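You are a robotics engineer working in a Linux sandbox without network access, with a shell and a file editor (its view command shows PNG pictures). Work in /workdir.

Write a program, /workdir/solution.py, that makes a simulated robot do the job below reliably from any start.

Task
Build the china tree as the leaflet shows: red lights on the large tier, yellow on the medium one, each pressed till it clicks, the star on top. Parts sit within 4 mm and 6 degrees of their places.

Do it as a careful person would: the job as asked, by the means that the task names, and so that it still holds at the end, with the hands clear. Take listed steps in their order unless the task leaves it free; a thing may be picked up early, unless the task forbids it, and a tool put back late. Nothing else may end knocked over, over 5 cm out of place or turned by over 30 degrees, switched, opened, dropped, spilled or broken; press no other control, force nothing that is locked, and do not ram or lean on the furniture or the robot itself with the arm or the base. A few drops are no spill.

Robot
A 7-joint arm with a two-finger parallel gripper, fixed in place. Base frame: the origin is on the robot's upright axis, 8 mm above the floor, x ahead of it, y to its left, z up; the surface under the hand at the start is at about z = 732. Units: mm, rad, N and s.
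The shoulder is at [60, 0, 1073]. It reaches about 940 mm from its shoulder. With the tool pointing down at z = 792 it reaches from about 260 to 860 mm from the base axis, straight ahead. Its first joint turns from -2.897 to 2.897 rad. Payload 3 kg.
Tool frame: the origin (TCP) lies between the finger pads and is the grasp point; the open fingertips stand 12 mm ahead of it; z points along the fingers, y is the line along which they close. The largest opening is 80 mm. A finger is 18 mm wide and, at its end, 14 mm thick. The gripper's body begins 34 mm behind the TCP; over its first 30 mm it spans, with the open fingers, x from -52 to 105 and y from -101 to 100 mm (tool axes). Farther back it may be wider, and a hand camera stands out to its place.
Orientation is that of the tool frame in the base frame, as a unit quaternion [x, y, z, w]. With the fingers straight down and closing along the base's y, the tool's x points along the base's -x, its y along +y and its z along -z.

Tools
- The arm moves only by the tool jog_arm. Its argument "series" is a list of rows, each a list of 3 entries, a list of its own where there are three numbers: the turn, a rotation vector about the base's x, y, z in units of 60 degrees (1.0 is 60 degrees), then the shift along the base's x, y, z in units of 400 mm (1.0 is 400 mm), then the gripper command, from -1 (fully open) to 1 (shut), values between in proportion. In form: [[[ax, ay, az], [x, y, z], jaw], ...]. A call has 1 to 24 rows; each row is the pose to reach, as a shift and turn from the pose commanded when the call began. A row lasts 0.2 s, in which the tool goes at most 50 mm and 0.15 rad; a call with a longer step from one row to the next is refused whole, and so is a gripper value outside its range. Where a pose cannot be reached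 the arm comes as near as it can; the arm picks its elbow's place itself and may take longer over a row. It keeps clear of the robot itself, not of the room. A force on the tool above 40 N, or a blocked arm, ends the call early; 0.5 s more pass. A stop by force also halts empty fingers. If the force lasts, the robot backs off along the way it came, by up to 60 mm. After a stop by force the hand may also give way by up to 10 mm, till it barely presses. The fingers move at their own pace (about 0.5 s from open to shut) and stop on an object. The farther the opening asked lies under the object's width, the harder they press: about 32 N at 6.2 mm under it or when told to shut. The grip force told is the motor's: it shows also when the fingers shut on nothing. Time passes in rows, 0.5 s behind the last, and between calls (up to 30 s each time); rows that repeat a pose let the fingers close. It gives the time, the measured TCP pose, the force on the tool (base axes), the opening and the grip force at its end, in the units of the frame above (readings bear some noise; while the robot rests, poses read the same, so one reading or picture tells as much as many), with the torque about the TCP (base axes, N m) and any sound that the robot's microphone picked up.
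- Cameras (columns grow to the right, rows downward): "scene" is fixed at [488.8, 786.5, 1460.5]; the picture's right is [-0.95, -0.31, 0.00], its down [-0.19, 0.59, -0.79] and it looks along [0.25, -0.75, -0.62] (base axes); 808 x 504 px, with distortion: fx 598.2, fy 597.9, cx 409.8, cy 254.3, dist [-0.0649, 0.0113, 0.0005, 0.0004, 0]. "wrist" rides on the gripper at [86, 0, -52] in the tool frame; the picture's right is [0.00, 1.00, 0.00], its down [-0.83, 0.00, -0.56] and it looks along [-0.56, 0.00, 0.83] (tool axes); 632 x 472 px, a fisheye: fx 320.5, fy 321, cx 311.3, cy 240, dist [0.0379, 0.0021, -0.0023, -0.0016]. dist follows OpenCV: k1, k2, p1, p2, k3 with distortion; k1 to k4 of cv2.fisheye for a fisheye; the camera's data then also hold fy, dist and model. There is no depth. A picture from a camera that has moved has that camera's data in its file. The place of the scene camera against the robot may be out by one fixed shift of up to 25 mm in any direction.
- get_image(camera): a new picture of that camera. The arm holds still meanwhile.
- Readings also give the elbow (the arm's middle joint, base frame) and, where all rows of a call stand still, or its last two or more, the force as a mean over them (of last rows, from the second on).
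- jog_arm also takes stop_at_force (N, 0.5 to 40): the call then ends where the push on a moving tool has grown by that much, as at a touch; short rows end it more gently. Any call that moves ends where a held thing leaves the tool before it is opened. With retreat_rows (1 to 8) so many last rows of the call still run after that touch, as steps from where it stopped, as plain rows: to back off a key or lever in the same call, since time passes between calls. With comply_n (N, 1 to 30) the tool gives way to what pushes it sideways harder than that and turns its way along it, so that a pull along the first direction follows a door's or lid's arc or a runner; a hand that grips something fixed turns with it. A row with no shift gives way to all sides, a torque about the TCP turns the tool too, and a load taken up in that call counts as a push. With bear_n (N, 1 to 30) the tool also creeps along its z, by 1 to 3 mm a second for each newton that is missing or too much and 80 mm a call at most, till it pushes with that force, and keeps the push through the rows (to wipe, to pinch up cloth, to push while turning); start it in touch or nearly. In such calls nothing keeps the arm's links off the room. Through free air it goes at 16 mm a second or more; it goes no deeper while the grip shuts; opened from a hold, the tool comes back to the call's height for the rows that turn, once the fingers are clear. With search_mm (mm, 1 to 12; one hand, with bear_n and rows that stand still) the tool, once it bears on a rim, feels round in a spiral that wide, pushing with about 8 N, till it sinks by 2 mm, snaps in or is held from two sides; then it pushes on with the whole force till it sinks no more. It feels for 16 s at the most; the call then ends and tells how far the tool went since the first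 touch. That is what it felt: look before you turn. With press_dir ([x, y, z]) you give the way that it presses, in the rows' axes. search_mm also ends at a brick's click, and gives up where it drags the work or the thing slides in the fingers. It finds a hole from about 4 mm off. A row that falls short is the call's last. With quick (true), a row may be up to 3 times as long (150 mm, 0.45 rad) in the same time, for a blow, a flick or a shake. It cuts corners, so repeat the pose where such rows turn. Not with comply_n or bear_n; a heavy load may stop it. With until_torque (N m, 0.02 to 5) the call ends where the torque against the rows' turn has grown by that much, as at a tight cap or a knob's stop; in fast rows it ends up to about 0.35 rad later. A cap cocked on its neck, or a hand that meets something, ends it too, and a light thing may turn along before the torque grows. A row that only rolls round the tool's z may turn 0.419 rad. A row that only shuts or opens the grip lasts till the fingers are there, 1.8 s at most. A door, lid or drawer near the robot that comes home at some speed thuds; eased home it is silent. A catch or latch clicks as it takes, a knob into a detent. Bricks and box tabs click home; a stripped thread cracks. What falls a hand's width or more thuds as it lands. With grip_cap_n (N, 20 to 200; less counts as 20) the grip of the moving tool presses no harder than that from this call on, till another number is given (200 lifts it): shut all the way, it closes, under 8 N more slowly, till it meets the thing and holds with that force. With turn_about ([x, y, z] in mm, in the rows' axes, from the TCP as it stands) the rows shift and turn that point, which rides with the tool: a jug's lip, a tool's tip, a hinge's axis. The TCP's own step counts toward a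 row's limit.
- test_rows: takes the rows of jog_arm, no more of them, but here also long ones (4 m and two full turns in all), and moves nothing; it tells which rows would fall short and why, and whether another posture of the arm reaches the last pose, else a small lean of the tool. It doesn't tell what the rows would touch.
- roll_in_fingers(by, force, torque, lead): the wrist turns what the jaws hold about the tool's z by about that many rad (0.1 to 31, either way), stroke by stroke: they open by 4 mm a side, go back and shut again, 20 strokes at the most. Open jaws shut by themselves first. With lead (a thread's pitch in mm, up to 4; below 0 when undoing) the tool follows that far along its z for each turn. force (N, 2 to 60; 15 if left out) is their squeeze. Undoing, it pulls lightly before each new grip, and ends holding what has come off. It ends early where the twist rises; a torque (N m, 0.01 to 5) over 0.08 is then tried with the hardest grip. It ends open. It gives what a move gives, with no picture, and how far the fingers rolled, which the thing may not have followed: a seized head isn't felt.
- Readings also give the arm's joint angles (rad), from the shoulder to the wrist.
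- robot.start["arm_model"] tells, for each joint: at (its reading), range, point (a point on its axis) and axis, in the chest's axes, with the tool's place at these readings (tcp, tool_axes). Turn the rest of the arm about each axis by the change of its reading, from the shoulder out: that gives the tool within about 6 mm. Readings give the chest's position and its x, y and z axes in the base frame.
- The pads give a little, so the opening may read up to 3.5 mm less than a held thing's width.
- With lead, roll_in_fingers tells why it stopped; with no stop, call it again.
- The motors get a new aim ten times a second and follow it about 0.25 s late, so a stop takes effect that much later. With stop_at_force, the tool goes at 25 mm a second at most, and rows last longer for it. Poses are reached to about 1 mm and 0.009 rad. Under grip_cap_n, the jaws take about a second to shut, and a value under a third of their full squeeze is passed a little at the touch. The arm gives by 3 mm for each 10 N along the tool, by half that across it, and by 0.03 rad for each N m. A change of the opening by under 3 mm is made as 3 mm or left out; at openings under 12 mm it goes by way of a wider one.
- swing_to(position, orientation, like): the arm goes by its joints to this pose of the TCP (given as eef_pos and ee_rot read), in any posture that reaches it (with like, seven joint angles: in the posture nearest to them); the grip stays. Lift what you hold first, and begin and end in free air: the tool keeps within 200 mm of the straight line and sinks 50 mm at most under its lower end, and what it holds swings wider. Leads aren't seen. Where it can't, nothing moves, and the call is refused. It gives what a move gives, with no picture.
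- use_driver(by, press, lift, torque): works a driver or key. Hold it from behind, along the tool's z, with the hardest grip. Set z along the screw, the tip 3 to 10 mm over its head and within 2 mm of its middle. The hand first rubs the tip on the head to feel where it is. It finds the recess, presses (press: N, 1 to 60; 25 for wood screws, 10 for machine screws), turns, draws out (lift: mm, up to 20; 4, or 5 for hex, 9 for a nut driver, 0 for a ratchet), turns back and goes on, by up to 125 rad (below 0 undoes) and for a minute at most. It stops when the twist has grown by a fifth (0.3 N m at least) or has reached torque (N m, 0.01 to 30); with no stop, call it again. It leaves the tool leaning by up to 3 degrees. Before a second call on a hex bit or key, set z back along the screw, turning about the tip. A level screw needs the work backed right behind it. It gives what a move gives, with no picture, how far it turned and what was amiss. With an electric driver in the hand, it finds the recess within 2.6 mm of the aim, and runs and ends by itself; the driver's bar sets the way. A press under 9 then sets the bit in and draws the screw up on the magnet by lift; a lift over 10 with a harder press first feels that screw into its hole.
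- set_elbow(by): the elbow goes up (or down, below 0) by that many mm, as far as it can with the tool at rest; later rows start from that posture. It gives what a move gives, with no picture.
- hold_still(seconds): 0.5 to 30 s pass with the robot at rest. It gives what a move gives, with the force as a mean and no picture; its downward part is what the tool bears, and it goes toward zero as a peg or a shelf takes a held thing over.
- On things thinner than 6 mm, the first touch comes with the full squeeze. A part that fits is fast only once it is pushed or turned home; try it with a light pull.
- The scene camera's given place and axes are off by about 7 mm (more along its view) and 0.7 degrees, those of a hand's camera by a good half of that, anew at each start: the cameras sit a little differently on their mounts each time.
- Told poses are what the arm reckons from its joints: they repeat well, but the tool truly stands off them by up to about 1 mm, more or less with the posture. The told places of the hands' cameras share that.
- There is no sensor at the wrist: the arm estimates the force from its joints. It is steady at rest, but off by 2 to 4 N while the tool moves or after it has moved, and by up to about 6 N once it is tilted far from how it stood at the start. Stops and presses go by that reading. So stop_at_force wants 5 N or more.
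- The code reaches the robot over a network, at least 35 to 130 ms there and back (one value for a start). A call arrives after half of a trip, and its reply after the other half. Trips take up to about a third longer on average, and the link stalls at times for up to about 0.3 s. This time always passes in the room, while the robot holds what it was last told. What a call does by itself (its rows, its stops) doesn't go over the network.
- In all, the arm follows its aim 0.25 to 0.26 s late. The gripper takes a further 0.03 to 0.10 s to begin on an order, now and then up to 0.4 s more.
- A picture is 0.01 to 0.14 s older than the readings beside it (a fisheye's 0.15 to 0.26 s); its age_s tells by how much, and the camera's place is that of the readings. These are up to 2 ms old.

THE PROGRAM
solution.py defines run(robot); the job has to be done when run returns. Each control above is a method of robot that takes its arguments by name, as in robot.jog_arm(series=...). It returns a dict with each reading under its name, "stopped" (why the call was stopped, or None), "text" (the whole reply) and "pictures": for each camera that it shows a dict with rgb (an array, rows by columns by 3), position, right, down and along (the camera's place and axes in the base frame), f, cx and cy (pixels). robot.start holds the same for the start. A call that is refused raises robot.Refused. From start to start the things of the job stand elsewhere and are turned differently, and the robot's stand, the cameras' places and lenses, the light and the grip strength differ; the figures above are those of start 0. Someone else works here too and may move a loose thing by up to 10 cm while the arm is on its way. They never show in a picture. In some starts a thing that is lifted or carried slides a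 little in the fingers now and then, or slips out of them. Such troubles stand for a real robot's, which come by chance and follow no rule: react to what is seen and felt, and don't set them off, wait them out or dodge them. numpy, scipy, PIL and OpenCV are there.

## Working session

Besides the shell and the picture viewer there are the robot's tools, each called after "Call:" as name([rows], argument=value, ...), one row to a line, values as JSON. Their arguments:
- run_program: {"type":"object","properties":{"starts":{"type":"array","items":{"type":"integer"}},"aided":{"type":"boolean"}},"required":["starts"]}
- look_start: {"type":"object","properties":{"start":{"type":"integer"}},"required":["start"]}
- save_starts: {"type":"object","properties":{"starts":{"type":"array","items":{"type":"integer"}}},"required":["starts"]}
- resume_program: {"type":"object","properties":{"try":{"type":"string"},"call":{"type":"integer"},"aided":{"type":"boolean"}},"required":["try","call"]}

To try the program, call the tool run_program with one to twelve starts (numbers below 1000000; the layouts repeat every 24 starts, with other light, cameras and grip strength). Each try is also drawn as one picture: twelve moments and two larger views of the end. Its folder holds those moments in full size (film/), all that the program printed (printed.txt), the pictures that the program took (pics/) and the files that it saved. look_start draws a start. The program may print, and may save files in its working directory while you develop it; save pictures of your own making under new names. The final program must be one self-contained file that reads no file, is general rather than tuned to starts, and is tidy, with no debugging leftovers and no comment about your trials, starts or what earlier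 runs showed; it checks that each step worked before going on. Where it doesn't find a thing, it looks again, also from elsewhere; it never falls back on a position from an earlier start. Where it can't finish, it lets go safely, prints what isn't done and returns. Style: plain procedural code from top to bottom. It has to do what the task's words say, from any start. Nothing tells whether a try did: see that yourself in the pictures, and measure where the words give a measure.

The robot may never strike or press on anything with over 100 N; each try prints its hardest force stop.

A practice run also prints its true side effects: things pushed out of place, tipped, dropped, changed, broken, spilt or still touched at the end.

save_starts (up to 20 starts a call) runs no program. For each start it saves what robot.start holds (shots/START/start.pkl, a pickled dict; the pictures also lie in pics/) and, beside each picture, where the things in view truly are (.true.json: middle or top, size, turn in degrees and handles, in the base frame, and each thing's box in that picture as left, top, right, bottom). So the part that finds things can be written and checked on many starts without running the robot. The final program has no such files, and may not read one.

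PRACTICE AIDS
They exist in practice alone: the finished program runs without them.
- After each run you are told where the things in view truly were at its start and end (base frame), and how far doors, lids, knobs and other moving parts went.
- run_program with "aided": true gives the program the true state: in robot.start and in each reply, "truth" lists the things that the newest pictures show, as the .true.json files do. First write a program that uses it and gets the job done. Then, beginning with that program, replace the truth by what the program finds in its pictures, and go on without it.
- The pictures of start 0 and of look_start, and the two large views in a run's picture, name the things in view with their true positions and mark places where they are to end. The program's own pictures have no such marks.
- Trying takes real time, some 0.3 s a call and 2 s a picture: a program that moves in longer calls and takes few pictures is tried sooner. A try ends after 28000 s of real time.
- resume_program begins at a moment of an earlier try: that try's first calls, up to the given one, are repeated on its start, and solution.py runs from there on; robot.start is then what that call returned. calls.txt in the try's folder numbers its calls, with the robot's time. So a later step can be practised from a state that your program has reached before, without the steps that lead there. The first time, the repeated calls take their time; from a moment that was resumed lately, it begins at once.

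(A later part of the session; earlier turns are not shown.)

```bash
cd /workdir && cat src/d_move.py src/e_survey.py
```

```text
# ---------------------------------------------------------------- moving

def begin(robot):
    start, model = robot.start, robot.start["arm_model"]
    chest, origin = np.array(start["chest axes"], float), np.array(start["chest position"], float)
    limits = np.array(model["range"], float).T + [[0.12], [-0.12]]
    limits[0, 3] = 0.55
    for state in (arm, eye, world):
        state.clear()
    arm.update({"robot": robot, "reading": start, "opening": 80.0, "held": None, "clicks": 0, "limits": limits,
                "refused": [],
                "pivots": np.array(model["point"]) @ chest + origin, "joint axes": unit(np.array(model["axis"]) @ chest),
                "model angles": np.array(model["at"]), "model tcp": np.array(model["tcp"]) @ chest + origin,
                "model axes": Rotation.from_matrix((np.array(model["tool_axes"]) @ chest).T).as_matrix()})
    arm["shoulder"] = arm["pivots"][0]
    arm["pos"], arm["axes"] = tool_pose()
    eye["mount"] = np.zeros(6)
    world.update({"table": TABLE_ABOUT, "lights": []})


def tool_pose():
    return np.array(arm["reading"]["eef_pos"], float), Rotation.from_quat(arm["reading"]["ee_rot"]).as_matrix()


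def note(reply):
    """Keep a reading, carry the held part along in the model, and notice when it is gone."""
    arm["reading"] = reply
    arm["clicks"] += "snap" in str(reply.get("heard"))
    if arm["held"]:
        part, (position, axes) = arm["held"], tool_pose()
        set_pose(part, {"pos": position + axes @ arm["held pos"], "axes": axes @ arm["held axes"]})
        if reply["gripper_width"] < 0.3 * arm["held width"] or "left the tool" in (reply["stopped"] or ""):
            part["state"], arm["held"] = "fallen" if part["kind"] in RESTS_ON else "loose", None
            arm["reading"] = arm["robot"].hold_still(seconds=1.5)
            arm["pos"], arm["axes"] = tool_pose()
            raise Trouble(f"the {part['kind']} part slipped out of the fingers")


def move(position, axes=None, opening=None, pace=40.0, force=None, give=8.0):
    """Go straight to a pose, pace mm a row. With a force, stop at a touch and tell whether there was one."""
    axes = arm["axes"] if axes is None else axes
    arm["opening"] = arm["opening"] if opening is None else opening
    shift = position - arm["pos"]
    rotation = Rotation.from_matrix(axes @ arm["axes"].T).as_rotvec()
    count = int(np.clip(np.ceil(max(np.linalg.norm(shift) / pace, np.linalg.norm(rotation) / 0.1)), 1, 24))
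    rows = [[(rotation * share / (60 * DEG)).tolist(), (shift * share / 400).tolist(), float(1 - arm["opening"] / 40)]
            for share in np.arange(1, count + 1) / count]
    reply = arm["robot"].jog_arm(series=rows, **({"stop_at_force": force} if force else {}))
    touched = bool(force) and "the force on the tool" in (reply["stopped"] or "")
    if touched:
        position = arm["pos"] + unit(shift) * (unit(shift) @ (reply["eef_pos"] - arm["pos"]))
    arm["pos"], arm["axes"] = np.array(position, float), axes
    note(reply)
    if reply["stopped"] and not touched or np.linalg.norm(reply["eef_pos"] - arm["pos"]) > give:
        arm["pos"], arm["axes"] = tool_pose()
        if not arm["held"]:
            arm["opening"] = min(80, reply["gripper_width"] + 6)
        raise Trouble(f"the hand was held up ({reply['stopped']})")
    return touched


def rise(by, **options):
    return move(arm["pos"] + by * UP, **options)


def set_opening(opening):
    move(arm["pos"], opening=opening)


def feel_down(height, beyond, force=6.0, slack=1.5):
    """Lower the tool gently till it touches, expecting that at this height; tell how far above it ends."""
    for _ in range(4):
        before = arm["pos"][2]
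        touched = rise(height - beyond - before, pace=2.0, force=force)
        if not touched or arm["pos"][2] < height + slack or before - arm["pos"][2] < 1:
            break
    return tool_pose()[0][2] - height


def held_points():
    part = arm["held"]
    if part["kind"] in PROFILE:
        points = (level(circle(24)) * np.linspace(0, PROFILE[part["kind"]][0][-1], 5)[:, None, None]).reshape(-1, 3)
    else:
        half, top = (STAR_RADIUS, MIDDLE + STAR_RADIUS) if part["kind"] == "star" else (5, 27)
        points = box_points([-half, 0, half], [-5, 5], [-STEM[part["kind"]], 8, top])
    return points @ arm["held axes"].T + arm["held pos"]


def path_gap(joints):
    positions, axes, _, _ = forward(joints)
    gap = min(hand_gap(positions, axes, 80).min(), arm_gap(joints).min() + 10)
    lowest = held_points() if arm["held"] else finger_pieces(80)[0]
    points = positions[:, None] + np.concatenate([lowest, hand_points(80)[0]]) @ axes.transpose(0, 2, 1)
    return min(gap, distance_to_all(points[:, :len(lowest)]).min(), points[..., 2].min() - world["table"] - 10)


def swing(position, axes, joints, splits=3):
    """Go to a pose by the joints; a way that the arm refuses is tried in halves."""
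    try:
        reply = arm["robot"].swing_to(position=position.tolist(), like=joints.tolist(),
                                      orientation=Rotation.from_matrix(axes).as_quat().tolist())
    except arm["robot"].Refused:
        if not splits:
            raise
        middle = (joints + arm["reading"]["joint angles"]) / 2
        positions, tools, _, _ = forward(middle[None])
        swing(positions[0], tools[0], middle, splits - 1)
        return swing(position, axes, joints, splits - 1)
    arm["pos"], arm["axes"] = position, axes
    note(reply)
    if reply["stopped"]:
        arm["pos"], arm["axes"] = tool_pose()
        raise Trouble(f"the arm was held up ({reply['stopped']})")


def travel(pose):
    """Go up as far as is needed, swing over, and come down to hover over the pose."""
    ends = np.array([arm["pos"], pose["pos"] + pose["hover"] * UP])
    axes = np.array([arm["axes"], pose["axes"]])
    joints = np.array([arm["reading"]["joint angles"], pose["joints"]])
    for floor in world["table"] + np.arange(60, 480, 20):
        raised = np.maximum(ends, [-np.inf, -np.inf, floor])
        joints, reached = inverse(raised, axes, joints)
        raised[~reached] = forward(joints)[0][~reached]
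        if path_gap(np.linspace(*joints, 40)) > 15:
            break
    else:
        raise Trouble("no free way for the arm")
    if raised[0, 2] > ends[0, 2] + 0.5:
        move(raised[0], pace=25)
    if not arm["held"] and arm["opening"] < 77:
        set_opening(80)
    try:
        swing(raised[1], axes[1], joints[1])
    except arm["robot"].Refused:
        arm["refused"].append(pose["joints"])
        raise
    if raised[1, 2] > ends[1, 2] + 0.5:
        move(ends[1], pace=25)


def take_picture():
    note(arm["robot"].hold_still(seconds=0.5))
    raw = arm["robot"].get_image(camera="wrist")["pictures"]["wrist"]
    return develop(dict(raw, hand=(*tool_pose(), arm["reading"]["gripper_width"])))


def look_down_on(point, distance):
    """Take a picture of a point from as nearly above it as can be."""
    azimuth, tilt, farther = combinations(circle(12), np.array([-50, -36, -22, -8]) * DEG, [0, 50, 100])
    axes = tool_axes(azimuth, tilt)
    ahead = CAMERA + np.outer(distance + farther, [-np.sin(22 * DEG), 0, np.cos(22 * DEG)])
    positions = point - np.einsum("nij,nj->ni", axes, ahead)
    travel(best(rank(positions, axes, 8 * abs(tilt + 22 * DEG) + farther / 40, 80, 0), "look"))
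    return take_picture()


def hold(part):
    position, axes = tool_pose()
    part["state"] = "held"
    arm.update({"held": part, "held pos": (part["pos"] - position) @ axes, "held axes": axes.T @ part["axes"],
                "held width": arm["reading"]["gripper_width"]})


def grasp(part, position, axes, opening, width, touch=False):
    """Come down from the hover, to a touch of the fingertips if asked, and shut; tell whether the part is held."""
    hover = arm["pos"]
    move(position + 35 * UP, axes, opening, pace=20)
    above = feel_down(position[2], 3 if touch else 0)
    if above < 2.5:
        if touch:
            rise(1.0)
        set_opening(0)
        if -4 < arm["reading"]["gripper_width"] - width < 2.5:
            part["pos"] = part["pos"] + touch * above * UP
            part["pos"] += (tool_pose()[0] - middle_of(part)) @ axes[:, 1] * axes[:, 1]
            arm["grasp axes"] = axes
            hold(part)
            return True
        set_opening(opening)
    rise(hover[2] - arm["pos"][2], pace=15)
    return False


def release(state, widen=12.0):
    arm["held"]["state"], arm["held"] = state, None
    set_opening(min(80, arm["reading"]["gripper_width"] + widen))


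def tool_for(position, axes):
    """The tool pose(s) that bring the held part to the given pose(s)."""
    tool = axes @ arm["held axes"].T
    return position - tool @ arm["held pos"], tool


def peck(position, axes, depth, offsets, force=6.0, slack=2.0):
    """Lower the held part into a seat of this depth, trying one sideways offset after another."""
    for offset in offsets:
        move(position + offset + (depth + 4) * UP, axes, pace=20)
        above = feel_down(position[2], 12, force, slack)
        if -7 < above < slack:
            return
        rise(max(position[2] + depth + 4 - arm["pos"][2], 4), pace=15)
        if not 0 < above < depth + 3:
            break
    raise Trouble(f"the {arm['held']['kind']} part does not go into its seat")


def search_pattern(along, across, azimuth=0.0):
    """Offsets in an ellipse with these half axes, the nearest first."""
    row, column = combinations(np.arange(-4, 5), np.arange(-6, 7))
    offsets = 1.6 * np.stack([column + row % 2 / 2, row * 0.87, 0 * row], -1)
    size = np.hypot(offsets[:, 0] / along, offsets[:, 1] / across)
    return offsets[np.argsort(size)[:np.sum(size <= 1)]] @ turn_z(azimuth).T


# ---------------------------------------------------------------- getting to know the table

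def work_direction():
    """The heading from the shoulder to the green parts, by the fixed camera."""
    scene = arm["robot"].start["pictures"]["scene"]
    red, green, blue = np.moveaxis(cv2.blur(scene["rgb"], (5, 5)) + 4.0, -1, 0)
    rows, columns = np.nonzero((green > 1.25 * red) & (green > 1.15 * blue))
    rays = np.stack([(columns - scene["cx"]) / scene["f"], (rows - scene["cy"]) / scene["f"], np.ones(len(rows))], -1)
    rays = rays @ np.array([scene["right"], scene["down"], scene["along"]])
    rays = rays[rays[:, 2] < -0.1]
    spots = scene["position"] + rays * (world["table"] + 30 - scene["position"][2]) / rays[:, 2:] - arm["shoulder"]
    spots = spots[np.hypot(spots[:, 0], spots[:, 1]) < 950]
    if len(spots) < 200:
        return heading(arm["pos"] - arm["shoulder"])
    return np.percentile(heading(spots), [2, 98]).mean()


def overview(stations):
    """Pictures from high over the table; a station is a distance and an angle from the work direction."""
    pictures = []
    for distance, angle in stations:
        azimuth = world["direction"] + angle * DEG
        position = arm["shoulder"] * [1, 1, 0] + distance * level(azimuth) + (world["table"] + 350) * UP
        poses = rank(position, tool_axes(np.array([azimuth + np.pi]), -0.55), 0, 80, 0)
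        if poses:
            with suppress(arm["robot"].Refused):
                travel(poses[0])
            pictures.append(take_picture())
    return pictures


def find_large_parts(pictures):
    """Find the block and whatever china stands loose; tell what is not found."""
    missing = []
    for kind in ("block", *PROFILE):
        if kind not in world or world[kind]["state"] == "loose":
            part = find_shape(kind, pictures, world["centre"], 650)
            if part is None:
                missing.append(kind)
            elif kind not in world or apart(part["pos"], world[kind]["pos"]) > 8 or world[kind]["pos"][2] > part["pos"][2] + 8:
                view = [min(pictures, key=lambda p: apart(p["position"], part["pos"]))]
                set_pose(world.setdefault(kind, part), face_sockets(align(part, view), view))
    return missing


def find_loose_lights(pictures):
    """Find the lights that lie on the table or the block; tell the colours of which too few are found."""
    block = world["block"]
    world["lights"] = [light for light in world["lights"] if light["state"] != "loose"]
    for colour in LIGHTS:
        lying = []
        for light in find_lights(colour, pictures, world["centre"] + LIGHT_RADIUS * UP, 750):
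            around = np.fmax.reduce(looks_like(pictures, "wood", middle_of(light) + 26 * level(circle(24))))
            if apart(light["pos"], arm["shoulder"]) < 920 and mean_seen(around) > 0.3:
                lying.append(light)
        for light in find_lights(colour, pictures, block["pos"] + (BLOCK_SIZE[2] + LIGHT_RADIUS) * UP, 140):
            nearest = min(apart(middle_of(light), middle_of(other)) for other in (*lying, *world["lights"], world["star"]))
            if distance_to(block, middle_of(light)) < LIGHT_RADIUS + 0.5 and nearest > 25:
                lying.append(light)
        world["lights"] += lying[:4 - len(lights_of(colour))]
    return [colour for colour in LIGHTS if len(lights_of(colour)) < 4]


def find_fallen(part, overviews):
    """Find a fallen tier or star, and look from three sides to see how it rests; tell whether that worked."""
    kind, pictures = part["kind"], []
    spot = spot_fallen(kind, overviews)
    set_pose(part, new_part(kind, spot - MIDDLE * UP, turn_z(yaw_of(part))))
    for side in circle(3):
        azimuth, tilt, distance = combinations(side + np.array([0, -0.5, 0.5]), [0, -0.2, -0.5], [75, 120, 170])
        axes = tool_axes(azimuth, tilt)
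        positions = spot - (distance + RIM_RADIUS.get(kind, 0))[:, None] * axes[:, :, 2]
        for pose in rank(positions, axes, distance / 30 - 8 * tilt + 4 * abs(azimuth - side), 80, 0):
            if in_sight(pose["pos"] + pose["axes"] @ CAMERA, spot, 5):
                travel(pose)
                pictures.append(take_picture())
                break
    found, misfit = fit_fallen(kind, pictures, spot) if len(pictures) > 1 else (None, np.inf)
    if misfit > 1.3:
        return False
    if kind in RIM_RADIUS:
        found["axes"] = max(found["axes"] @ turn_z(circle(8)), key=lambda axes: np.sum(axes * part["axes"]))
        found = face_sockets(found, pictures)
        if lean_of(found) < 2 * DEG and found["pos"][2] < world["table"] + 3:
            found, part["state"] = new_part(kind, [*found["pos"][:2], world["table"]], turn_z(yaw_of(found))), "loose"
    set_pose(part, found)
    return True


def lights_of(colour, *states):
    return [light for light in world["lights"] if light["kind"] == colour and (light["state"] in states or not states)]


def set_pose(part, found):
    """Give a part a new pose, and take along what stands in it."""
    for other in all_parts():
        if other["state"] not in ("loose", "fallen") and other.get("holder") == part["kind"]:
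            other["pos"] = on_part(found, (other["pos"] - part["pos"]) @ part["axes"])
            other["axes"] = found["axes"] @ part["axes"].T @ other["axes"]
    part["pos"], part["axes"] = found["pos"], found["axes"]


def lights_on(tier):
    return [light for light in world["lights"] if light["state"] in ("started", "fitted") and light["holder"] == tier["kind"]]


def measure(part, picture):
    """Measure the block, the plinth or a tier in a close picture; tell how far it is from where it was."""
    kind = part["kind"]
    freedom = {"plinth": (3, 3, 0, 0, 0, 0), "block": (3, 3, 3, 0, 0, 2)}.get(kind, (3, 3, 1, 0.5, 0.5, 3))
    if kind in RIM_RADIUS and apart(picture["position"], part["pos"]) > 130:
        freedom = (3, 3, 0, 0, 0, 3)
    found, _, quality = fit(part, [picture], freedom)
    if quality < (0.8 if kind == "block" else 0.7):
        upright = dict(part, axes=turn_z(yaw_of(part)))
        for rough in (upright, find_shape(kind, [picture], part["pos"], 120)):
            if rough:
                other, _, other_quality = fit(align(rough, [picture]), [picture], freedom)
                if other_quality > quality + 0.05:
                    found, quality = other, other_quality
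    if quality < 0.55:
        raise Trouble(f"the {kind} part is not where it was")
    moved = apart(found["pos"], part["pos"])
    if kind in RIM_RADIUS:
        lobes = round((yaw_of(part) - yaw_of(found)) / (45 * DEG))
        found["axes"] = found["axes"] @ turn_z(lobes * 45 * DEG)
        moved += RIM_RADIUS[kind] * abs(wrap(yaw_of(part) - yaw_of(found))) / 2
        if part["state"] == "loose" and (moved > 8 or apart(picture["position"], part["pos"]) < 130):
            found = face_sockets(found, [picture])
    set_pose(part, found)
    return moved


def free_spots(room, ignore=()):
    """Places on the table, in easy reach, with this much room round them."""
    spots = level_grid(world["centre"], 600, 25).reshape(-1, 3)
    spots = spots[(abs(apart(spots, arm["shoulder"]) - 540) < 180) & (room_to_edge(spots) > max(room, 70))]
    spots = spots[distance_to_all(spots + 5 * UP, ignore) > room] if len(spots) else spots
    if not len(spots):
        raise Trouble("there is no free place on the table")
    return spots


def touch_table(picture):
    """Feel the table's height with the shut fingers, near the block."""
    spots = free_spots(50)
    patches = spots[:, None] + level_grid(0, 40, 4).reshape(-1, 3)
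    spots = spots[sum(looks_like([picture], colour, patches)[0] for colour in LIGHTS).max(1) < 0.7]
    spots = spots[np.argsort(apart(spots, world["block"]["pos"]))[:40]]
    axes = tool_axes(heading(spots - arm["shoulder"]) + np.pi, 0)
    pose = best(rank(spots + FINGERTIP * UP, axes, apart(spots, world["block"]["pos"]) / 100, 20, 60), "feel the table")
    travel(pose)
    rise(-25, opening=14, pace=8)
    above = feel_down(pose["pos"][2] - 35, 0)
    if above < 1.5:
        raise Trouble("the table is not felt")
    set_table(tool_pose()[0][2] - FINGERTIP)


def set_table(height):
    change = (height - world["table"]) * UP
    for part in all_parts():
        part["pos"] = part["pos"] + change
    world.update({"table": height, "centre": world["centre"] + change, "map corner": world["map corner"] + change})


def calibrate():
    """Turn the hand over the block's holes to learn how the camera sits; see what stands in the holes."""
    block = world["block"]
    close_up = look_down_on(block["pos"], 230)
    measure(block, close_up)
    height, block["pos"][2] = block["pos"][2], world["table"]
    set_table(height)
    world["star"] = dict(new_part("star", on_part(block, STAR_HOLE), block["axes"], "standing"), holder="block")
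    touch_table(close_up)
    position = on_part(block, BLOCK_HOLES.mean(0)) + 90 * UP
    pictures, places = [], []
    for azimuth in heading(position - arm["shoulder"]) + np.array([2.8, 0.8, -1.2]):
        travel(best(rank(position, tool_axes(np.array([azimuth]), 0), 0, 80, 0), "look at the block"))
        pictures.append(take_picture())
        measure(block, pictures[-1])
        places.append(block["pos"])
    equations = [np.hstack([np.eye(3), -picture["axes"].T]) for picture in pictures] + [[[0, 0, 9, 0, 0, 0]]]
    answer = np.linalg.lstsq(np.concatenate(equations), np.append(places, 9 * world["table"]), rcond=None)[0]
    eye["mount"][:3] += answer[3:]
    found, eye["mount"], quality = fit(dict(block, pos=answer[:3]), pictures, (3, 3, 0, 0.1, 0.1, 2),
                                       mount_freedom=(4, 4, 4, 0.5, 0.5, 0))
    if quality < 0.7 or np.linalg.norm(eye["mount"][:3]) > 22:
        eye["mount"] = np.zeros(6)
        raise Trouble("the views of the block do not agree")
    set_pose(block, found)
    find_standing_lights(pictures)


def find_standing_lights(pictures):
    world["lights"] = [light for light in world["lights"] if light["state"] != "standing"]
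    for hole in on_part(world["block"], BLOCK_HOLES):
        for colour in LIGHTS:
            if stands_in(colour, pictures, hole):
                world["lights"].append(dict(new_part(colour, hole, np.eye(3), "standing"), holder="block"))


def inspect(tier):
    """Measure a tier from above, and see in which of its sockets lights stand."""
    picture = look_down_on(tier["pos"], 230)
    measure(tier, picture)
    if tier["kind"] not in COLOUR:
        return
    colour, known = COLOUR[tier["kind"]], {light["socket"]: light["state"] for light in lights_on(tier)}
    world["lights"] = [light for light in world["lights"] if light.get("holder") != tier["kind"]]
    for socket, hole in enumerate(on_part(tier, sockets(tier["kind"]))):
        if stands_in(colour, [picture], hole + 3 * UP):
            light = new_part(colour, hole, np.eye(3), known.get(socket, "started"))
            world["lights"].append(dict(light, holder=tier["kind"], socket=socket))


def survey():
    """Look over the whole table, and farther afield if something is missing."""
    if "direction" not in world:
        world["direction"] = work_direction()
        world["centre"] = arm["shoulder"] * [1, 1, 0] + 620 * level(world["direction"]) + world["table"] * UP
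        world.update({"map corner": world["centre"], "room map": np.arange(-150.0, 300, 10).reshape(1, 1, -1)})
    pictures = []
    for stations in ([(500, 0), (500, -30), (720, -22), (720, 0), (720, 22), (500, 30)],
                     [(650, 48), (480, 65), (420, 15), (420, -15), (480, -65), (650, -48), (800, -12), (800, 12)]):
        pictures += overview(stations)
        missing = find_large_parts(pictures)
        if "block" in missing:
            continue
        if not eye["mount"].any():
            map_room(pictures)
            calibrate()
            pictures = [develop(picture) for picture in pictures]
            missing = find_large_parts(pictures)
        missing += [part["kind"] for part in all_parts() if part["state"] == "fallen" and not find_fallen(part, pictures)]
        map_room(pictures)
        for kind, colour in COLOUR.items():
            if lights_of(colour, "started") and world[kind]["state"] != "fallen":
                inspect(world[kind])
        missing += find_loose_lights(pictures)
        if not missing:
            return
    if not eye["mount"].any() or any(kind not in LIGHTS and world.get(kind, {}).get("state") != "loose" for kind in missing):
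        raise Trouble("not found: " + ", ".join(missing))
```

```bash
cd /workdir && head -c 29000 src/f_job.py
```

```text
# ---------------------------------------------------------------- the plinth and the tiers

def plan_carrying(part, picks, targets, opening, hover):
    """Pairs of poses for taking a part and for bringing it to one of the targets (position, axes), the best first."""
    positions, axes = (np.array(column) for column in zip(*targets))
    turns, plans = axes @ part["axes"].T, []
    for pick in picks[:16]:
        places = rank(positions + turns @ (pick["pos"] - part["pos"]), turns @ pick["axes"], 0, opening, hover,
                      [part], pick["joints"])
        plans += [(pick, place) for place in places[:1]]
    return sorted(plans, key=lambda plan: plan[0]["cost"] + 2 * plan[1]["cost"])


def neck_grasps(part):
    """Ways to take the plinth or a tier by its neck: from above, or from the side if it lies."""
    width, height = NECK[part["kind"]]
    tilts = np.arange(-40, 17, 8) if lean_of(part) < 60 * DEG else np.arange(-120, 121, 10)
    azimuth, tilt = combinations(circle(24), tilts * DEG)
    axes = part["axes"] @ tool_axes(azimuth, tilt)
    positions = on_part(part, np.outer(height + 5 * abs(tilt) * np.cos(tilt), UP))
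    lowest = (np.concatenate(finger_pieces(width + 20)) @ axes[:, 2].T).min(0)
    raised = np.maximum(world["table"] + 1.5 - lowest - positions[:, 2], 0)
    cost = 4 * abs(tilt) + 4 * np.maximum(tilt, 0) + raised
    return [pick for pick in rank(positions + np.outer(raised, UP), axes, cost, width + 20, 70, [part]) if raised[pick["index"]] < 9]


def take_china(part, targets):
    """Take the plinth or a tier by its neck, and give the planned pose for putting it down."""
    width = NECK[part["kind"]][0]
    for _ in range(4):
        plans = plan_carrying(part, neck_grasps(part), targets, width + 20, 70)
        pick, place = best(plans, f"move the {part['kind']} part")
        travel(pick)
        before = dict(part)
        moved = 0 if part["state"] == "fallen" else measure(part, take_picture())
        if moved < 10 and abs(wrap(yaw_of(part) - yaw_of(before))) < 10 * DEG:
            if grasp(part, pick["pos"] + part["pos"] - before["pos"], pick["axes"], width + 20, width):
                return place
            break
    raise Trouble(f"the {part['kind']} part cannot be taken")


def place_plinth():
    """Draw the plinth a little nearer if it stands at the end of the arm's reach."""
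    plinth = world["plinth"]
    measure(plinth, look_down_on(plinth["pos"], 230))
    too_far = min(apart(plinth["pos"], arm["shoulder"]) - 715, 42 - plinth.get("drawn", 0))
    inward = unit((arm["shoulder"] - plinth["pos"]) * [1, 1, 0])
    for shift in np.arange(too_far, 12, -8):
        for angle in np.array([0, 20, -20, 40, -40]) * DEG:
            target = plinth["pos"] + shift * turn_z(angle) @ inward
            if distance_to_all(target + 74 * level(circle(60)) + 8 * UP, [plinth]).min() > 8:
                take_china(plinth, [(target, plinth["axes"])])
                plinth["drawn"] = 42
                position, _ = tool_for(target, plinth["axes"])
                rise(6)
                move(position + 6 * UP, pace=10)
                feel_down(position[2], 3, 9)
                return release("loose", 20)


def seat_of(kind):
    """Where a tier belongs: position, yaw, and the turn after which it looks the same."""
    below = world[RESTS_ON[kind]]
    yaw = heading(below["pos"] - arm["shoulder"]) if kind == "large" else yaw_of(below)
    return below["pos"] + SEAT_HEIGHT[kind] * UP, yaw + 45 * DEG, (45 if kind == "small" else 90) * DEG


def is_seated(kind):
    tier, (position, yaw, period) = world[kind], seat_of(kind)
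    in_line = kind == "large" or abs(wrap(yaw_of(tier) - yaw, period)) < 3.5 * DEG
    return tier["state"] == "fitted" and np.linalg.norm(tier["pos"] - position) < 3.5 and lean_of(tier) < 3 * DEG and in_line


def seat_tier(tier):
    """Put a tier on the part below it, or lift it and put it back if it sits badly or has to be turned."""
    kind = tier["kind"]
    below = world[RESTS_ON[kind]]
    if tier["state"] == "loose":
        measure(below, look_down_on(below["pos"], 230))
    position, yaw, period = seat_of(kind)
    targets = [(position, turn_z(angle)) for angle in yaw + np.arange(0, 6.28, period)]
    counts = [len(ready_to_press(dict(tier, pos=position, axes=axes))) for _, axes in targets]
    targets = [target for target, count in zip(targets, counts) if count == max(counts)]
    place = take_china(tier, targets)
    depth = PROFILE[below["kind"]][1][0] - SEAT_HEIGHT[kind]
    travel(dict(place, hover=depth + 18))
    found, _, quality = fit(tier, [take_picture()], (3, 3, 3, 0, 0, 3), reaches=(14, 6, 3, 2))
    if quality > 0.55:
        set_pose(tier, found)
        hold(tier)
    peck(*tool_for(*targets[place["index"]]), depth, search_pattern(3.5, 3.5), force=9)
    release("fitted", 20)
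    below["state"] = "fitted"
    rise(70, pace=25)
    set_opening(80)
    measure(tier, take_picture())


def put_on_table(part, targets):
    """Move a tier to one of these free places (position, axes)."""
    place = take_china(part, targets)
    travel(place)
    position, axes = tool_for(*targets[place["index"]])
    move(position + 20 * UP, axes, pace=20)
    feel_down(position[2], 4, 9)
    release("loose", 20)
    set_pose(part, {"pos": targets[place["index"]][0], "axes": targets[place["index"]][1]})
    rise(70, pace=25)


# ---------------------------------------------------------------- the lights

def over_table(spots, azimuth, tilt):
    """Where the tilted tool is with its fingertips on the table and its pads beside these spots of a lying part."""
    height = FINGERTIP * np.cos(tilt) + 9 * abs(np.sin(tilt)) - LIGHT_RADIUS
    return spots - 3 * np.sin(tilt)[:, None] * level(azimuth) + np.outer(height, UP)


def light_grasps(light):
    """Ways to take a lying light, as arrays: position, axes, cost and whether it is taken end to end.
    The first way is the one that leans over its tip."""
    ways = [(0, 0, -PICK_LEAN, 10.7, 0)]
    ways += [(quarter, skew, tilt, along, 0) for quarter in (0, 2) for tilt in TILTS
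             for along, skew in ((7, 0), (2, 0), (12, 0), (7, -20), (7, 20))]
    ways += [(quarter, skew, tilt, 8.5, aside) for quarter in (1, 3) for tilt in TILTS
             for aside in np.linspace(-5.6, 5.6, 9) for skew in range(-18, 19, 6) if abs(aside) + abs(skew) / 3 < 7.7]
    quarter, skew, tilt, along, aside = np.array(ways).T
    axis = light["axes"][:, 2]
    azimuth = heading(axis) + (90 * quarter + skew) * DEG
    positions = over_table(light["pos"] + np.outer(along, axis) + aside[:, None] * level(azimuth), azimuth, tilt)
    endwise = quarter % 2 == 1
    cost = abs(tilt) + abs(along - 7) / 5 + abs(aside) / 3 + abs(skew) / 10 + 5 * endwise
    return positions, tool_axes(azimuth, tilt), cost, endwise


def leaning_grasp(light):
    positions, axes, _, _ = light_grasps(light)
    return [pose for pose in rank(positions[:1], axes[:1], 0, 22, 85, [light]) if pose["cost"] < 5]


def approach(light, pose):
    """Hover over a grasp and find the lying light again; tell whether it still lies as it did."""
    camera = pose["pos"] + pose["hover"] * UP + pose["axes"] @ CAMERA
    hidden = not all(in_sight(camera, on_part(light, along * UP), room) for along, room in ((-9, 2), (7, 5), (26, 1)))
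    if not hidden:
        travel(pose)
    picture = look_down_on(middle_of(light), 200) if hidden else take_picture()
    others = [middle_of(other) for other in lights_of(light["kind"]) if other is not light]
    found = [new for new in find_lights(light["kind"], [picture], middle_of(light), 140)
             if all(apart(middle_of(new), other) > 8 for other in others)]
    if not found:
        raise Trouble(f"a {light['kind']} light is not where it was")
    new = min(found, key=lambda new: apart(middle_of(new), middle_of(light)))
    same = apart(middle_of(new), middle_of(light)) < 4 and new["axes"][:, 2] @ light["axes"][:, 2] > np.cos(9 * DEG)
    light.update(pos=new["pos"], axes=new["axes"])
    if same and hidden:
        travel(pose)
    return same


def plan_laying(light, position, axes):
    """Where to lay a light, held by the tool at this pose, so that it is easy to take with a leaning hand."""
    block, spots = world["block"], free_spots(42)
    cost = (apart(spots, block["pos"]) / 300 + 3 * ramp(distance_to(block, spots), 130, 60)
            + 3 * ramp(apart(spots, world["plinth"]["pos"]), 260, 140) + 2 * ramp(room_to_edge(spots), 160, 70))
    index, yaw = combinations(np.argsort(cost)[:30], circle(12))
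    laid_axes = turn_z(yaw) @ LYING
    laid = spots[index] + LIGHT_RADIUS * UP - 8.5 * level(yaw)
    over, leaning, _, _ = light_grasps(new_part(light["kind"], np.zeros(3), LYING))
    wrists = laid + 130 * level(yaw)
    cost = cost[index] + 3 * ramp(apart(wrists, world["plinth"]["pos"]), 260, 160)
    picks = rank(laid + turn_z(yaw) @ over[0], turn_z(yaw) @ leaning[0], cost, 40, 85, [light])[:60]
    chosen = [pick["index"] for pick in picks]
    if not chosen:
        return []
    axis = light["axes"][:, 2]
    down = abs(axis[2]) * axes[:, 2] - UP
    down = unit(down - down @ axis * axis)
    flatten = turn(np.arccos(-down[2]) * unit(np.cross(UP, down)))
    turns = turn_z(yaw[chosen] - heading(flatten @ axis)) @ flatten
    return rank(laid[chosen] + turns @ (position - light["pos"]), turns @ axes, [pick["cost"] for pick in picks],
                50, 45, [light])


def lay_down(light):
    pose = best(plan_laying(light, *tool_pose()), "lay a light down")
    travel(pose)
    move(pose["pos"] + 14 * UP, pace=20)
    feel_down(pose["pos"][2], 3)
    release("loose")
    light["pos"][2] = world["table"] + LIGHT_RADIUS
    rise(20, pace=10)


def ways_to_take(light):
    positions, axes, cost, endwise = light_grasps(light)
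    ways = []
    for group, opening, width, extra in ((~endwise, 24, 12.4, 0), (~endwise, 17, 12.4, 1.5), (endwise, 46, 37, 0)):
        ways += [dict(pose, opening=opening, width=width)
                 for pose in rank(positions[group], axes[group], cost[group] + extra, opening, 85, [light])]
    return sorted(ways, key=lambda way: way["cost"])


def shift_block(light):
    """Draw the block a little away from a light that lies against it, with the fingertips on its top."""
    block = world["block"]
    beside = (middle_of(light) - block["pos"]) @ block["axes"] * [1, 1, 0]
    away = turn_z(yaw_of(block)) @ unit(np.clip(beside, -BLOCK_SIZE / 2, BLOCK_SIZE / 2) - beside)
    along, azimuth = combinations([0, -26, 12], yaw_of(block) + circle(8))
    positions = on_part(block, np.outer(along, [1, 0, 0]) + (BLOCK_SIZE[2] + FINGERTIP) * UP)
    pose = best(rank(positions, tool_axes(azimuth, 0), abs(along) / 20, 30, 60, [block]), "shift the block")
    travel(pose)
    rise(-40, opening=30, pace=10)
    if abs(feel_down(pose["pos"][2], 4)) < 3:
        block["shifted"] = True
        move(arm["pos"] + 5 * pressing())
        move(arm["pos"] + 27 * away, pace=3, give=20)
        set_pose(block, dict(block, pos=block["pos"] + 25 * away))
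    rise(65, pace=15)
    set_opening(80)
    measure(block, take_picture())


def move_aside(light):
    """Take a light whichever way it can be taken, and lay it in the open."""
    block = world["block"]
    for tries in range(6):
        against_block = distance_to(block, middle_of(light)) < 25 and light["pos"][2] < world["table"] + 12
        if against_block and "shifted" not in block and (tries == 3 or not ways_to_take(light)):
            shift_block(light)
        pose = best(ways_to_take(light), f"take a {light['kind']} light")
        if approach(light, pose):
            ways = [way for way in ways_to_take(light) if np.trace(way["axes"].T @ pose["axes"]) > 2.7]
            if ways and grasp(light, ways[0]["pos"], ways[0]["axes"], ways[0]["opening"], ways[0]["width"], touch=True):
                return lay_down(light)
    raise Trouble(f"a {light['kind']} light cannot be taken")


def clear_round_plinth():
    """Take away the lights that the growing tree would cover or shut in."""
    outward = unit((world["plinth"]["pos"] - arm["shoulder"]) * [1, 1, 0])
    for light in lights_of("yellow", "loose"):
        offset = middle_of(light) - world["plinth"]["pos"]
        if apart(offset, outward * np.clip(offset @ outward, 0, 200)) < 175 and ways_to_take(light):
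            move_aside(light)


def check_held(light, picture):
    """Find a held light's stem in a picture, and allow for any slide in the fingers."""
    shifts = level_grid(0, 13, 0.2)[..., :2] @ [tool_pose()[1][:, 1], light["axes"][:, 2]]
    seen = sample(picture[light["kind"]], project(picture, on_part(light, -5 * UP) + shifts))
    aside, along, _ = np.moveaxis(abs(level_grid(0, 5.6, 0.2)), -1, 0)
    score = mean_under(seen, (aside < 3.1) & (along < 5.1)) - mean_under(seen, (aside > 3.1) & (along < 5.1))
    score[abs(shifts @ tool_pose()[1][:, 1]) > 2] = 0
    shift = shifts.reshape(-1, 3)[score.argmax()]
    if score.max() < 0.3 or np.linalg.norm(shift) > 6:
        raise Trouble(f"a {light['kind']} light has slid in the fingers")
    light["pos"] = light["pos"] + shift
    hold(light)


def take_lying(light):
    """Take a lying light with the hand leaning over its tip, so that it can be turned upright."""
    for _ in range(8):
        poses = leaning_grasp(light)
        if not poses:
            move_aside(light)
            continue
        if approach(light, poses[0]):
            positions, axes, _, _ = light_grasps(light)
            if grasp(light, positions[0], axes[0], 22, 2 * LIGHT_RADIUS, touch=True):
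                return
    raise Trouble(f"a {light['kind']} light cannot be taken")


def take_from_block(part, pick, width):
    """Draw a standing light or the star out of the block."""
    offset = pick["pos"] - part["pos"]
    travel(pick)
    picture = take_picture()
    if measure(world["block"], picture) > 6:
        raise Trouble("the block has moved")
    there = stands_in(part["kind"], [picture], part["pos"])
    if not there or not grasp(part, part["pos"] + offset, pick["axes"], width + 10, width):
        part["state"] = "fallen" if part["kind"] == "star" else "standing" if there else "loose"
        raise Trouble(f"the {part['kind']} part cannot be taken from the block")
    rise(18, pace=8)


def take_standing(light):
    """Take a light from the block with the hand tilted as it is at the sockets."""
    picks = rank(light["pos"] + 16.5 * UP - 7 * level(circle(24)), tool_axes(circle(24), UPRIGHT_TILT), 0, 22, 70, [light])
    take_from_block(light, best(picks, "reach into the block"), 2 * LIGHT_RADIUS)


def lever(tier, socket, side, tip):
    """The tool pose with one fingertip on the tier's ledge and the other this high over a socket."""
    radius, height, opening = LEDGE[tier["kind"]]
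    span = SOCKET_RADIUS[tier["kind"]] - radius
    outward = level(circle(4)[socket])
    rock = turn(np.cross(UP, outward) * np.arcsin((height - SOCKET_HEIGHT - tip) / span))
    position = radius * outward + height * UP + rock @ ((span - 7 - opening / 2) * outward + FINGERTIP * UP)
    yaw = turn_z(yaw_of(tier))
    return tier["pos"] + yaw @ position, yaw @ rock @ tool_axes(heading(outward) + side * np.pi / 2, 0)


def lever_poses(tier, socket):
    """Poses from which the hand can rock onto the light in a socket."""
    poses, ignore = [], [world[tier["kind"]], *lights_on(tier)]
    for side in (1, -1):
        positions, axes = (np.array(column) for column in zip(*[lever(tier, socket, side, tip) for tip in (36, 24)]))
        for pose in rank(positions[:1], axes[:1], 0, LEDGE[tier["kind"]][2], 45, ignore):
            rocked, reached = inverse(positions[1:] - 12 * UP, axes[1:], pose["joints"][None])
            if reached[0] and rocked[0, 3] > 0.75:
                poses.append(dict(pose, side=side))
    return sorted(poses, key=lambda pose: pose["cost"])


def ready_to_press(tier):
    """The tier's lights that have not clicked yet and can be reached."""
    return [light for light in sorted(lights_on(tier), key=lambda light: light["socket"])
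            if light["state"] == "started" and lever_poses(tier, light["socket"])]


def free_sockets(tier):
    return sorted(set(range(4)) - {light["socket"] for light in lights_on(tier)})


def socket_poses(tier, which, ignore=()):
    """The best pose for starting a light in each of these sockets, with the tilted hand facing the tier.
    The most awkward socket comes first; there are no poses unless all of them are reached."""
    socket, bearing = combinations(which, np.arange(-75, 76, 7.5) * DEG)
    holes = on_part(tier, sockets(tier["kind"])[socket])
    azimuth = heading(tier["pos"] - holes) + bearing
    poses = {}
    for pose in rank(holes - 8.7 * level(azimuth) + 19 * UP, tool_axes(azimuth, UPRIGHT_TILT), bearing ** 2, 22, 95,
                     ignore, near=np.array([0, 0, 0, 2, 0, 0.7, -0.8])):
        poses.setdefault(socket[pose["index"]], dict(pose, socket=socket[pose["index"]], azimuth=azimuth[pose["index"]]))
    return list(poses.values())[::-1] if len(poses) == len(which) else []


def bring_to_hand(tier):
    """Move a tier to a place on the table where the hand gets at all of its sockets."""
    spots = free_spots(PROFILE[tier["kind"]][0][-1] + 25, [tier] + lights_on(tier))
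    cost = (abs(apart(spots, arm["shoulder"]) - 510) / 20 + apart(spots, tier["pos"]) / 300
            + 4 * ramp(abs(heading(spots - arm["shoulder"])), 1.0, 1.7)
            + 6 * ramp(distance_to_all(spots + 5 * UP, [tier] + lights_on(tier)) - RIM_RADIUS[tier["kind"]], 140, 30))
    before, places = dict(tier), []
    for i in np.argsort(cost)[:30]:
        for yaw in heading(spots[i] - arm["shoulder"]) + np.array([0, 45]) * DEG:
            set_pose(tier, {"pos": spots[i], "axes": turn_z(yaw)})
            poses = socket_poses(tier, range(4), lights_on(tier))
            places += [dict(tier, cost=cost[i] + 2 * pose["cost"]) for pose in poses[:1]]
    set_pose(tier, before)
    place = best(sorted(places, key=lambda place: place["cost"]), f"work on the {tier['kind']} tier")
    put_on_table(tier, [(place["pos"], place["axes"] @ quarter) for quarter in turn_z(circle(4))])


def stem_showing(light, picture):
    """How much of a held light's stem is seen, in mm."""
    points = on_part(light, np.outer(np.linspace(-9.75, -0.25, 20), UP))
    return 10 * np.mean(sample(picture[light["kind"]], project(picture, points)) > 0.4)


def push_in(mouth):
    """Push a held light down from a socket's mouth in small steps, unless it stands on the rim; tell how deep it goes."""
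    feel_down(mouth[2] + 1.5, 0)
    unloaded, depths = arm["reading"]["wrist_force"][2], []
    for step in range(12):
        depths.append(mouth[2] - tool_pose()[0][2])
        stuck = step == 3 and depths[3] - depths[1] < 0.6 or arm["reading"]["wrist_force"][2] - unloaded > 12
        if stuck or depths[-1] > START_DEPTH - 1.05:
            break
        move(arm["pos"] + min(1.6, START_DEPTH + 0.3 - depths[-1]) * pressing(), give=15)
    move(arm["pos"] - (tool_pose()[0][2] - arm["pos"][2]) * pressing())
    return depths[-1]


def start_in_socket(light, tier):
    """Push the held light's stem just far enough into a free socket to stay there."""
    for _ in range(3):
        pose = best(socket_poses(tier, free_sockets(tier)), "reach a socket")
        travel(pose)
        picture = take_picture()
        if measure(tier, picture) < 5:
            break
    hole, clicks = on_part(tier, sockets(tier["kind"])[pose["socket"]]), arm["clicks"]
    for offset in search_pattern(5, 1.7, pose["azimuth"]):
        check_held(light, picture)
        mouth = tool_pose()[0] + hole - light["pos"] + offset + STEM[light["kind"]] * UP
        move(mouth + 25 * UP, pace=20)
        depth = push_in(mouth)
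        if depth > START_DEPTH - 1.2 and stem_showing(light, take_picture()) < 7.5:
            release("fitted" if arm["clicks"] > clicks else "started", 9)
            light.update(pos=hole, axes=np.eye(3), holder=tier["kind"], socket=pose["socket"])
            return rise(35, pace=10)
        move(mouth + 25 * UP, pace=5)
        if abs(depth) > 2:
            break
        picture = take_picture()
    raise Trouble(f"a {light['kind']} light does not go into its socket")


def pressing():
    """The way to drive the yielding arm so that it pushes straight down."""
    reach = arm["pos"] - arm["shoulder"]
    return -UP - np.interp(np.hypot(*reach[:2]), [600, 720, 800], [0.3, 0.23, 0.14]) * level(heading(reach))


def press_home(light, tier):
    """Bear on the tier's ledge with one finger, and rock the hand so that the other presses the light till it clicks."""
    for _ in range(3):
        pose = best(lever_poses(tier, light["socket"]), "press a light")
        travel(pose)
        picture = take_picture()
        if measure(tier, picture) < 5:
            break
    if not stands_in(light["kind"], [picture], light["pos"] + 5 * UP):
        raise Trouble(f"a {light['kind']} light does not stand in its socket")
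    rest, rest_axes = lever(tier, light["socket"], pose["side"], 35.5)
    move(rest + 30 * UP, rest_axes, LEDGE[tier["kind"]][2], pace=5)
    above = feel_down(rest[2], 4)
    clicks, drive = arm["clicks"], above * UP + 9 * pressing()
    for force, tip in ((17, 26), (21, 25.3), (25, 24.6), (28, 24), (30, 24)) if abs(above) < 3 else ():
        with suppress(Trouble):
            move(rest + drive, rest_axes, pace=3, give=25)
            felt = np.array(arm["reading"]["wrist_force"])
            drive += 0.12 * felt * [1, 1, 0] + np.clip(0.5 * (force - felt[2]), -3, 3) * pressing()
            position, axes = lever(tier, light["socket"], pose["side"], tip)
            move(position + drive, axes, pace=0.5, give=25)
        if arm["clicks"] > clicks:
            light["state"] = "fitted"
            break
    move(rest + max(above, 0) * UP, rest_axes, pace=4)
    rise(30, pace=15)
    if light["state"] != "fitted":
        raise Trouble(f"a {light['kind']} light does not click")


def start_light(tier):
    """Start one more light in a tier while that stands on the table."""
    colour, poses = COLOUR[tier["kind"]], socket_poses(tier, free_sockets(tier))
    if tier["state"] != "loose" or not poses or poses[0]["cost"] > 8.5 and not lights_on(tier):
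        bring_to_hand(tier)
    loose = lights_of(colour, "loose")
    lights = lights_of(colour, "standing") or list(filter(leaning_grasp, loose)) or list(filter(ways_to_take, loose)) or loose
    if not lights:
        raise Trouble(f"a {colour} light is missing")
    if lights[0]["state"] == "standing":
        take_standing(lights[0])
    else:
        take_lying(lights[0])
    start_in_socket(lights[0], tier)


# ---------------------------------------------------------------- the star

def star_grasps(star):
    """Ways to take a fallen star: by its faces, or across two of its points."""
    points = star["axes"] @ turn(np.outer(circle(5), [0, 1, 0]))
    lines = np.vstack([star["axes"][:, 1], points[:, :, 0]])
    spots = middle_of(star) + np.vstack([-3 * UP, 8 * points[:, :, 2] + 3.5 * UP])
    picks = []
    for number, (line, spot) in enumerate(zip(lines, spots)):
        side, tilt = combinations([1, -1], TILTS)
        azimuth, width = heading(line) - side * np.pi / 2, 49 if number else 7.5
        roll = turn(level(azimuth) * (side * np.arcsin(line[2]))[:, None])
        positions = spot + np.einsum("nij,nj->ni", roll, over_table(0, azimuth, tilt))
        picks += [dict(pick, width=width, square=number < 2)
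                  for pick in rank(positions, roll @ tool_axes(azimuth, tilt), abs(tilt), width + 12, 70, [star])]
    return sorted(picks, key=lambda pick: pick["cost"])


def take_fallen_star(star, targets):
    """Take the star for the top of the tree; where it is too hemmed in for that, move it into the open."""
    picks = star_grasps(star)
    plans = plan_carrying(star, [pick for pick in picks if pick["square"]], targets, 62, 35)
    pick, place = plans[0] if plans else (best(picks, "take the star"), None)
    travel(pick)
    if not grasp(star, pick["pos"], pick["axes"], pick["width"] + 12, pick["width"]) or not place:
        raise Trouble("the star has to be taken anew")
    return place


def take_standing_star(star, targets):
    azimuth, tilt = combinations(yaw_of(star) + circle(2), np.array([0, -10, -20]) * DEG)
    picks = rank(star["pos"] + STAR_GRIP * UP, tool_axes(azimuth, tilt), 8 * abs(tilt), 18, 70, [star])
    pick, place = best(plan_carrying(star, picks, targets, 20, 35), "bring the star to the top")
    take_from_block(star, pick, 7.5)
    return place


def fit_star():
    star, small = world["star"], world["small"]
    if small["state"] != "fitted":
        add_tier("small")
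    targets = [(small["pos"] + SEAT_HEIGHT["star"] * UP, axes) for axes in turn_z(yaw_of(world["medium"]) + circle(4))]
    if star["state"] != "fitted":
        standing = star["state"] == "standing"
        place = take_standing_star(star, targets) if standing else take_fallen_star(star, targets)
        travel(place)
        if standing:
            measure(small, take_picture())
        position, axes = tool_for(small["pos"] + SEAT_HEIGHT["star"] * UP, targets[place["index"]][1])
        peck(position, axes, STEM["star"], search_pattern(5, 2.5, heading(axes[:, 1]) + np.pi / 2), force=12)
        release("fitted")
        rise(60, pace=15)
    if not stands_in("star", [look_down_on(targets[0][0], 190)], targets[0][0]):
        star["state"] = "fallen"
        raise Trouble("the star does not stand on the top")


# ---------------------------------------------------------------- the job

def put_away():
    """Set whatever is in the hand down on a free spot of the table."""
    part = arm["held"]
    if not part:
        return
    if part["kind"] in LIGHTS:
        return lay_down(part)
    spots = free_spots(PROFILE[part["kind"]][0][-1] + 15 if part["kind"] in PROFILE else 70)
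    index, yaw = combinations(np.argsort(apart(spots, arm["pos"]))[:20], circle(12))
    height = -(held_points() @ arm["grasp axes"][2]).min()
    poses = rank(spots[index] + max(height, 15) * UP, turn_z(yaw) @ arm["grasp axes"], 0, 80, 40)
    travel(best(poses, f"put the {part['kind']} part down"))
    feel_down(poses[0]["pos"][2], 6, 9, 8)
    release("fallen" if part["kind"] in RESTS_ON else "loose", 20)
    rise(70, pace=20)


def add_tier(kind):
    """Put a tier on the tree and click its lights home; what is already done is passed over."""
    tier = world[kind]
    while kind in COLOUR and free_sockets(tier):
        start_light(tier)
    if world["plinth"]["state"] == "loose":
        clear_round_plinth()
        place_plinth()
    elif world[RESTS_ON[kind]]["state"] != "fitted":
        add_tier(RESTS_ON[kind])
    for _ in range(5):
        if is_seated(kind):
            for light in ready_to_press(tier):
                press_home(light, tier)
            inspect(tier)
            if kind in COLOUR and free_sockets(tier):
                raise Trouble(f"a {COLOUR[kind]} light has come out")
            if is_seated(kind) and all(light["state"] == "fitted" for light in lights_on(tier)):
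                return
        seat_tier(tier)
    raise Trouble(f"the {kind} tier cannot be finished")


def take_down():
    """Take the tiers off the tree again if they hem in something that lies beside it."""
    spots = [middle_of(part) for part in lying_parts()]
    if not any(apart(spot, world["plinth"]["pos"]) < 230 and spot[2] < world["table"] + 60 for spot in spots):
        return
    for kind in ("small", "medium", "large"):
        if world[kind]["state"] == "fitted":
            spots = free_spots(PROFILE[kind][0][-1] + 20)
            spots = spots[np.argsort(-distance_to_all(spots + 5 * UP))[:8]]
            put_on_table(world[kind], [(spot, axes) for spot in spots for axes in turn_z(circle(8))])


def attempt(name, step, *arguments):
    """Do a step; after trouble, empty the hand, look over the table again and go on with it."""
    troubles = []
    while len(troubles) < 10 and (len(troubles) < 5 or len(set(map(str, troubles[-5:]))) > 1):
        try:
            if troubles:
                put_away()
            if troubles and step is not survey:
                survey()
                if [type(trouble) for trouble in troubles[-2:]] == [NoRoom, NoRoom]:
                    take_down()
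            step(*arguments)
            return True
        except (Trouble, arm["robot"].Refused) as trouble:
            print(f"{name}: {trouble}")
            troubles.append(trouble)
    return False


def withdraw():
    """Set down whatever is still held, and take the open hand clear of the work."""
    with suppress(Trouble, arm["robot"].Refused):
        put_away()
    with suppress(Trouble, arm["robot"].Refused):
        if arm["held"]:
            feel_down(world["table"], 0, slack=np.inf)
            release("loose")
        rise(np.clip(world["table"] + 380 - 
```

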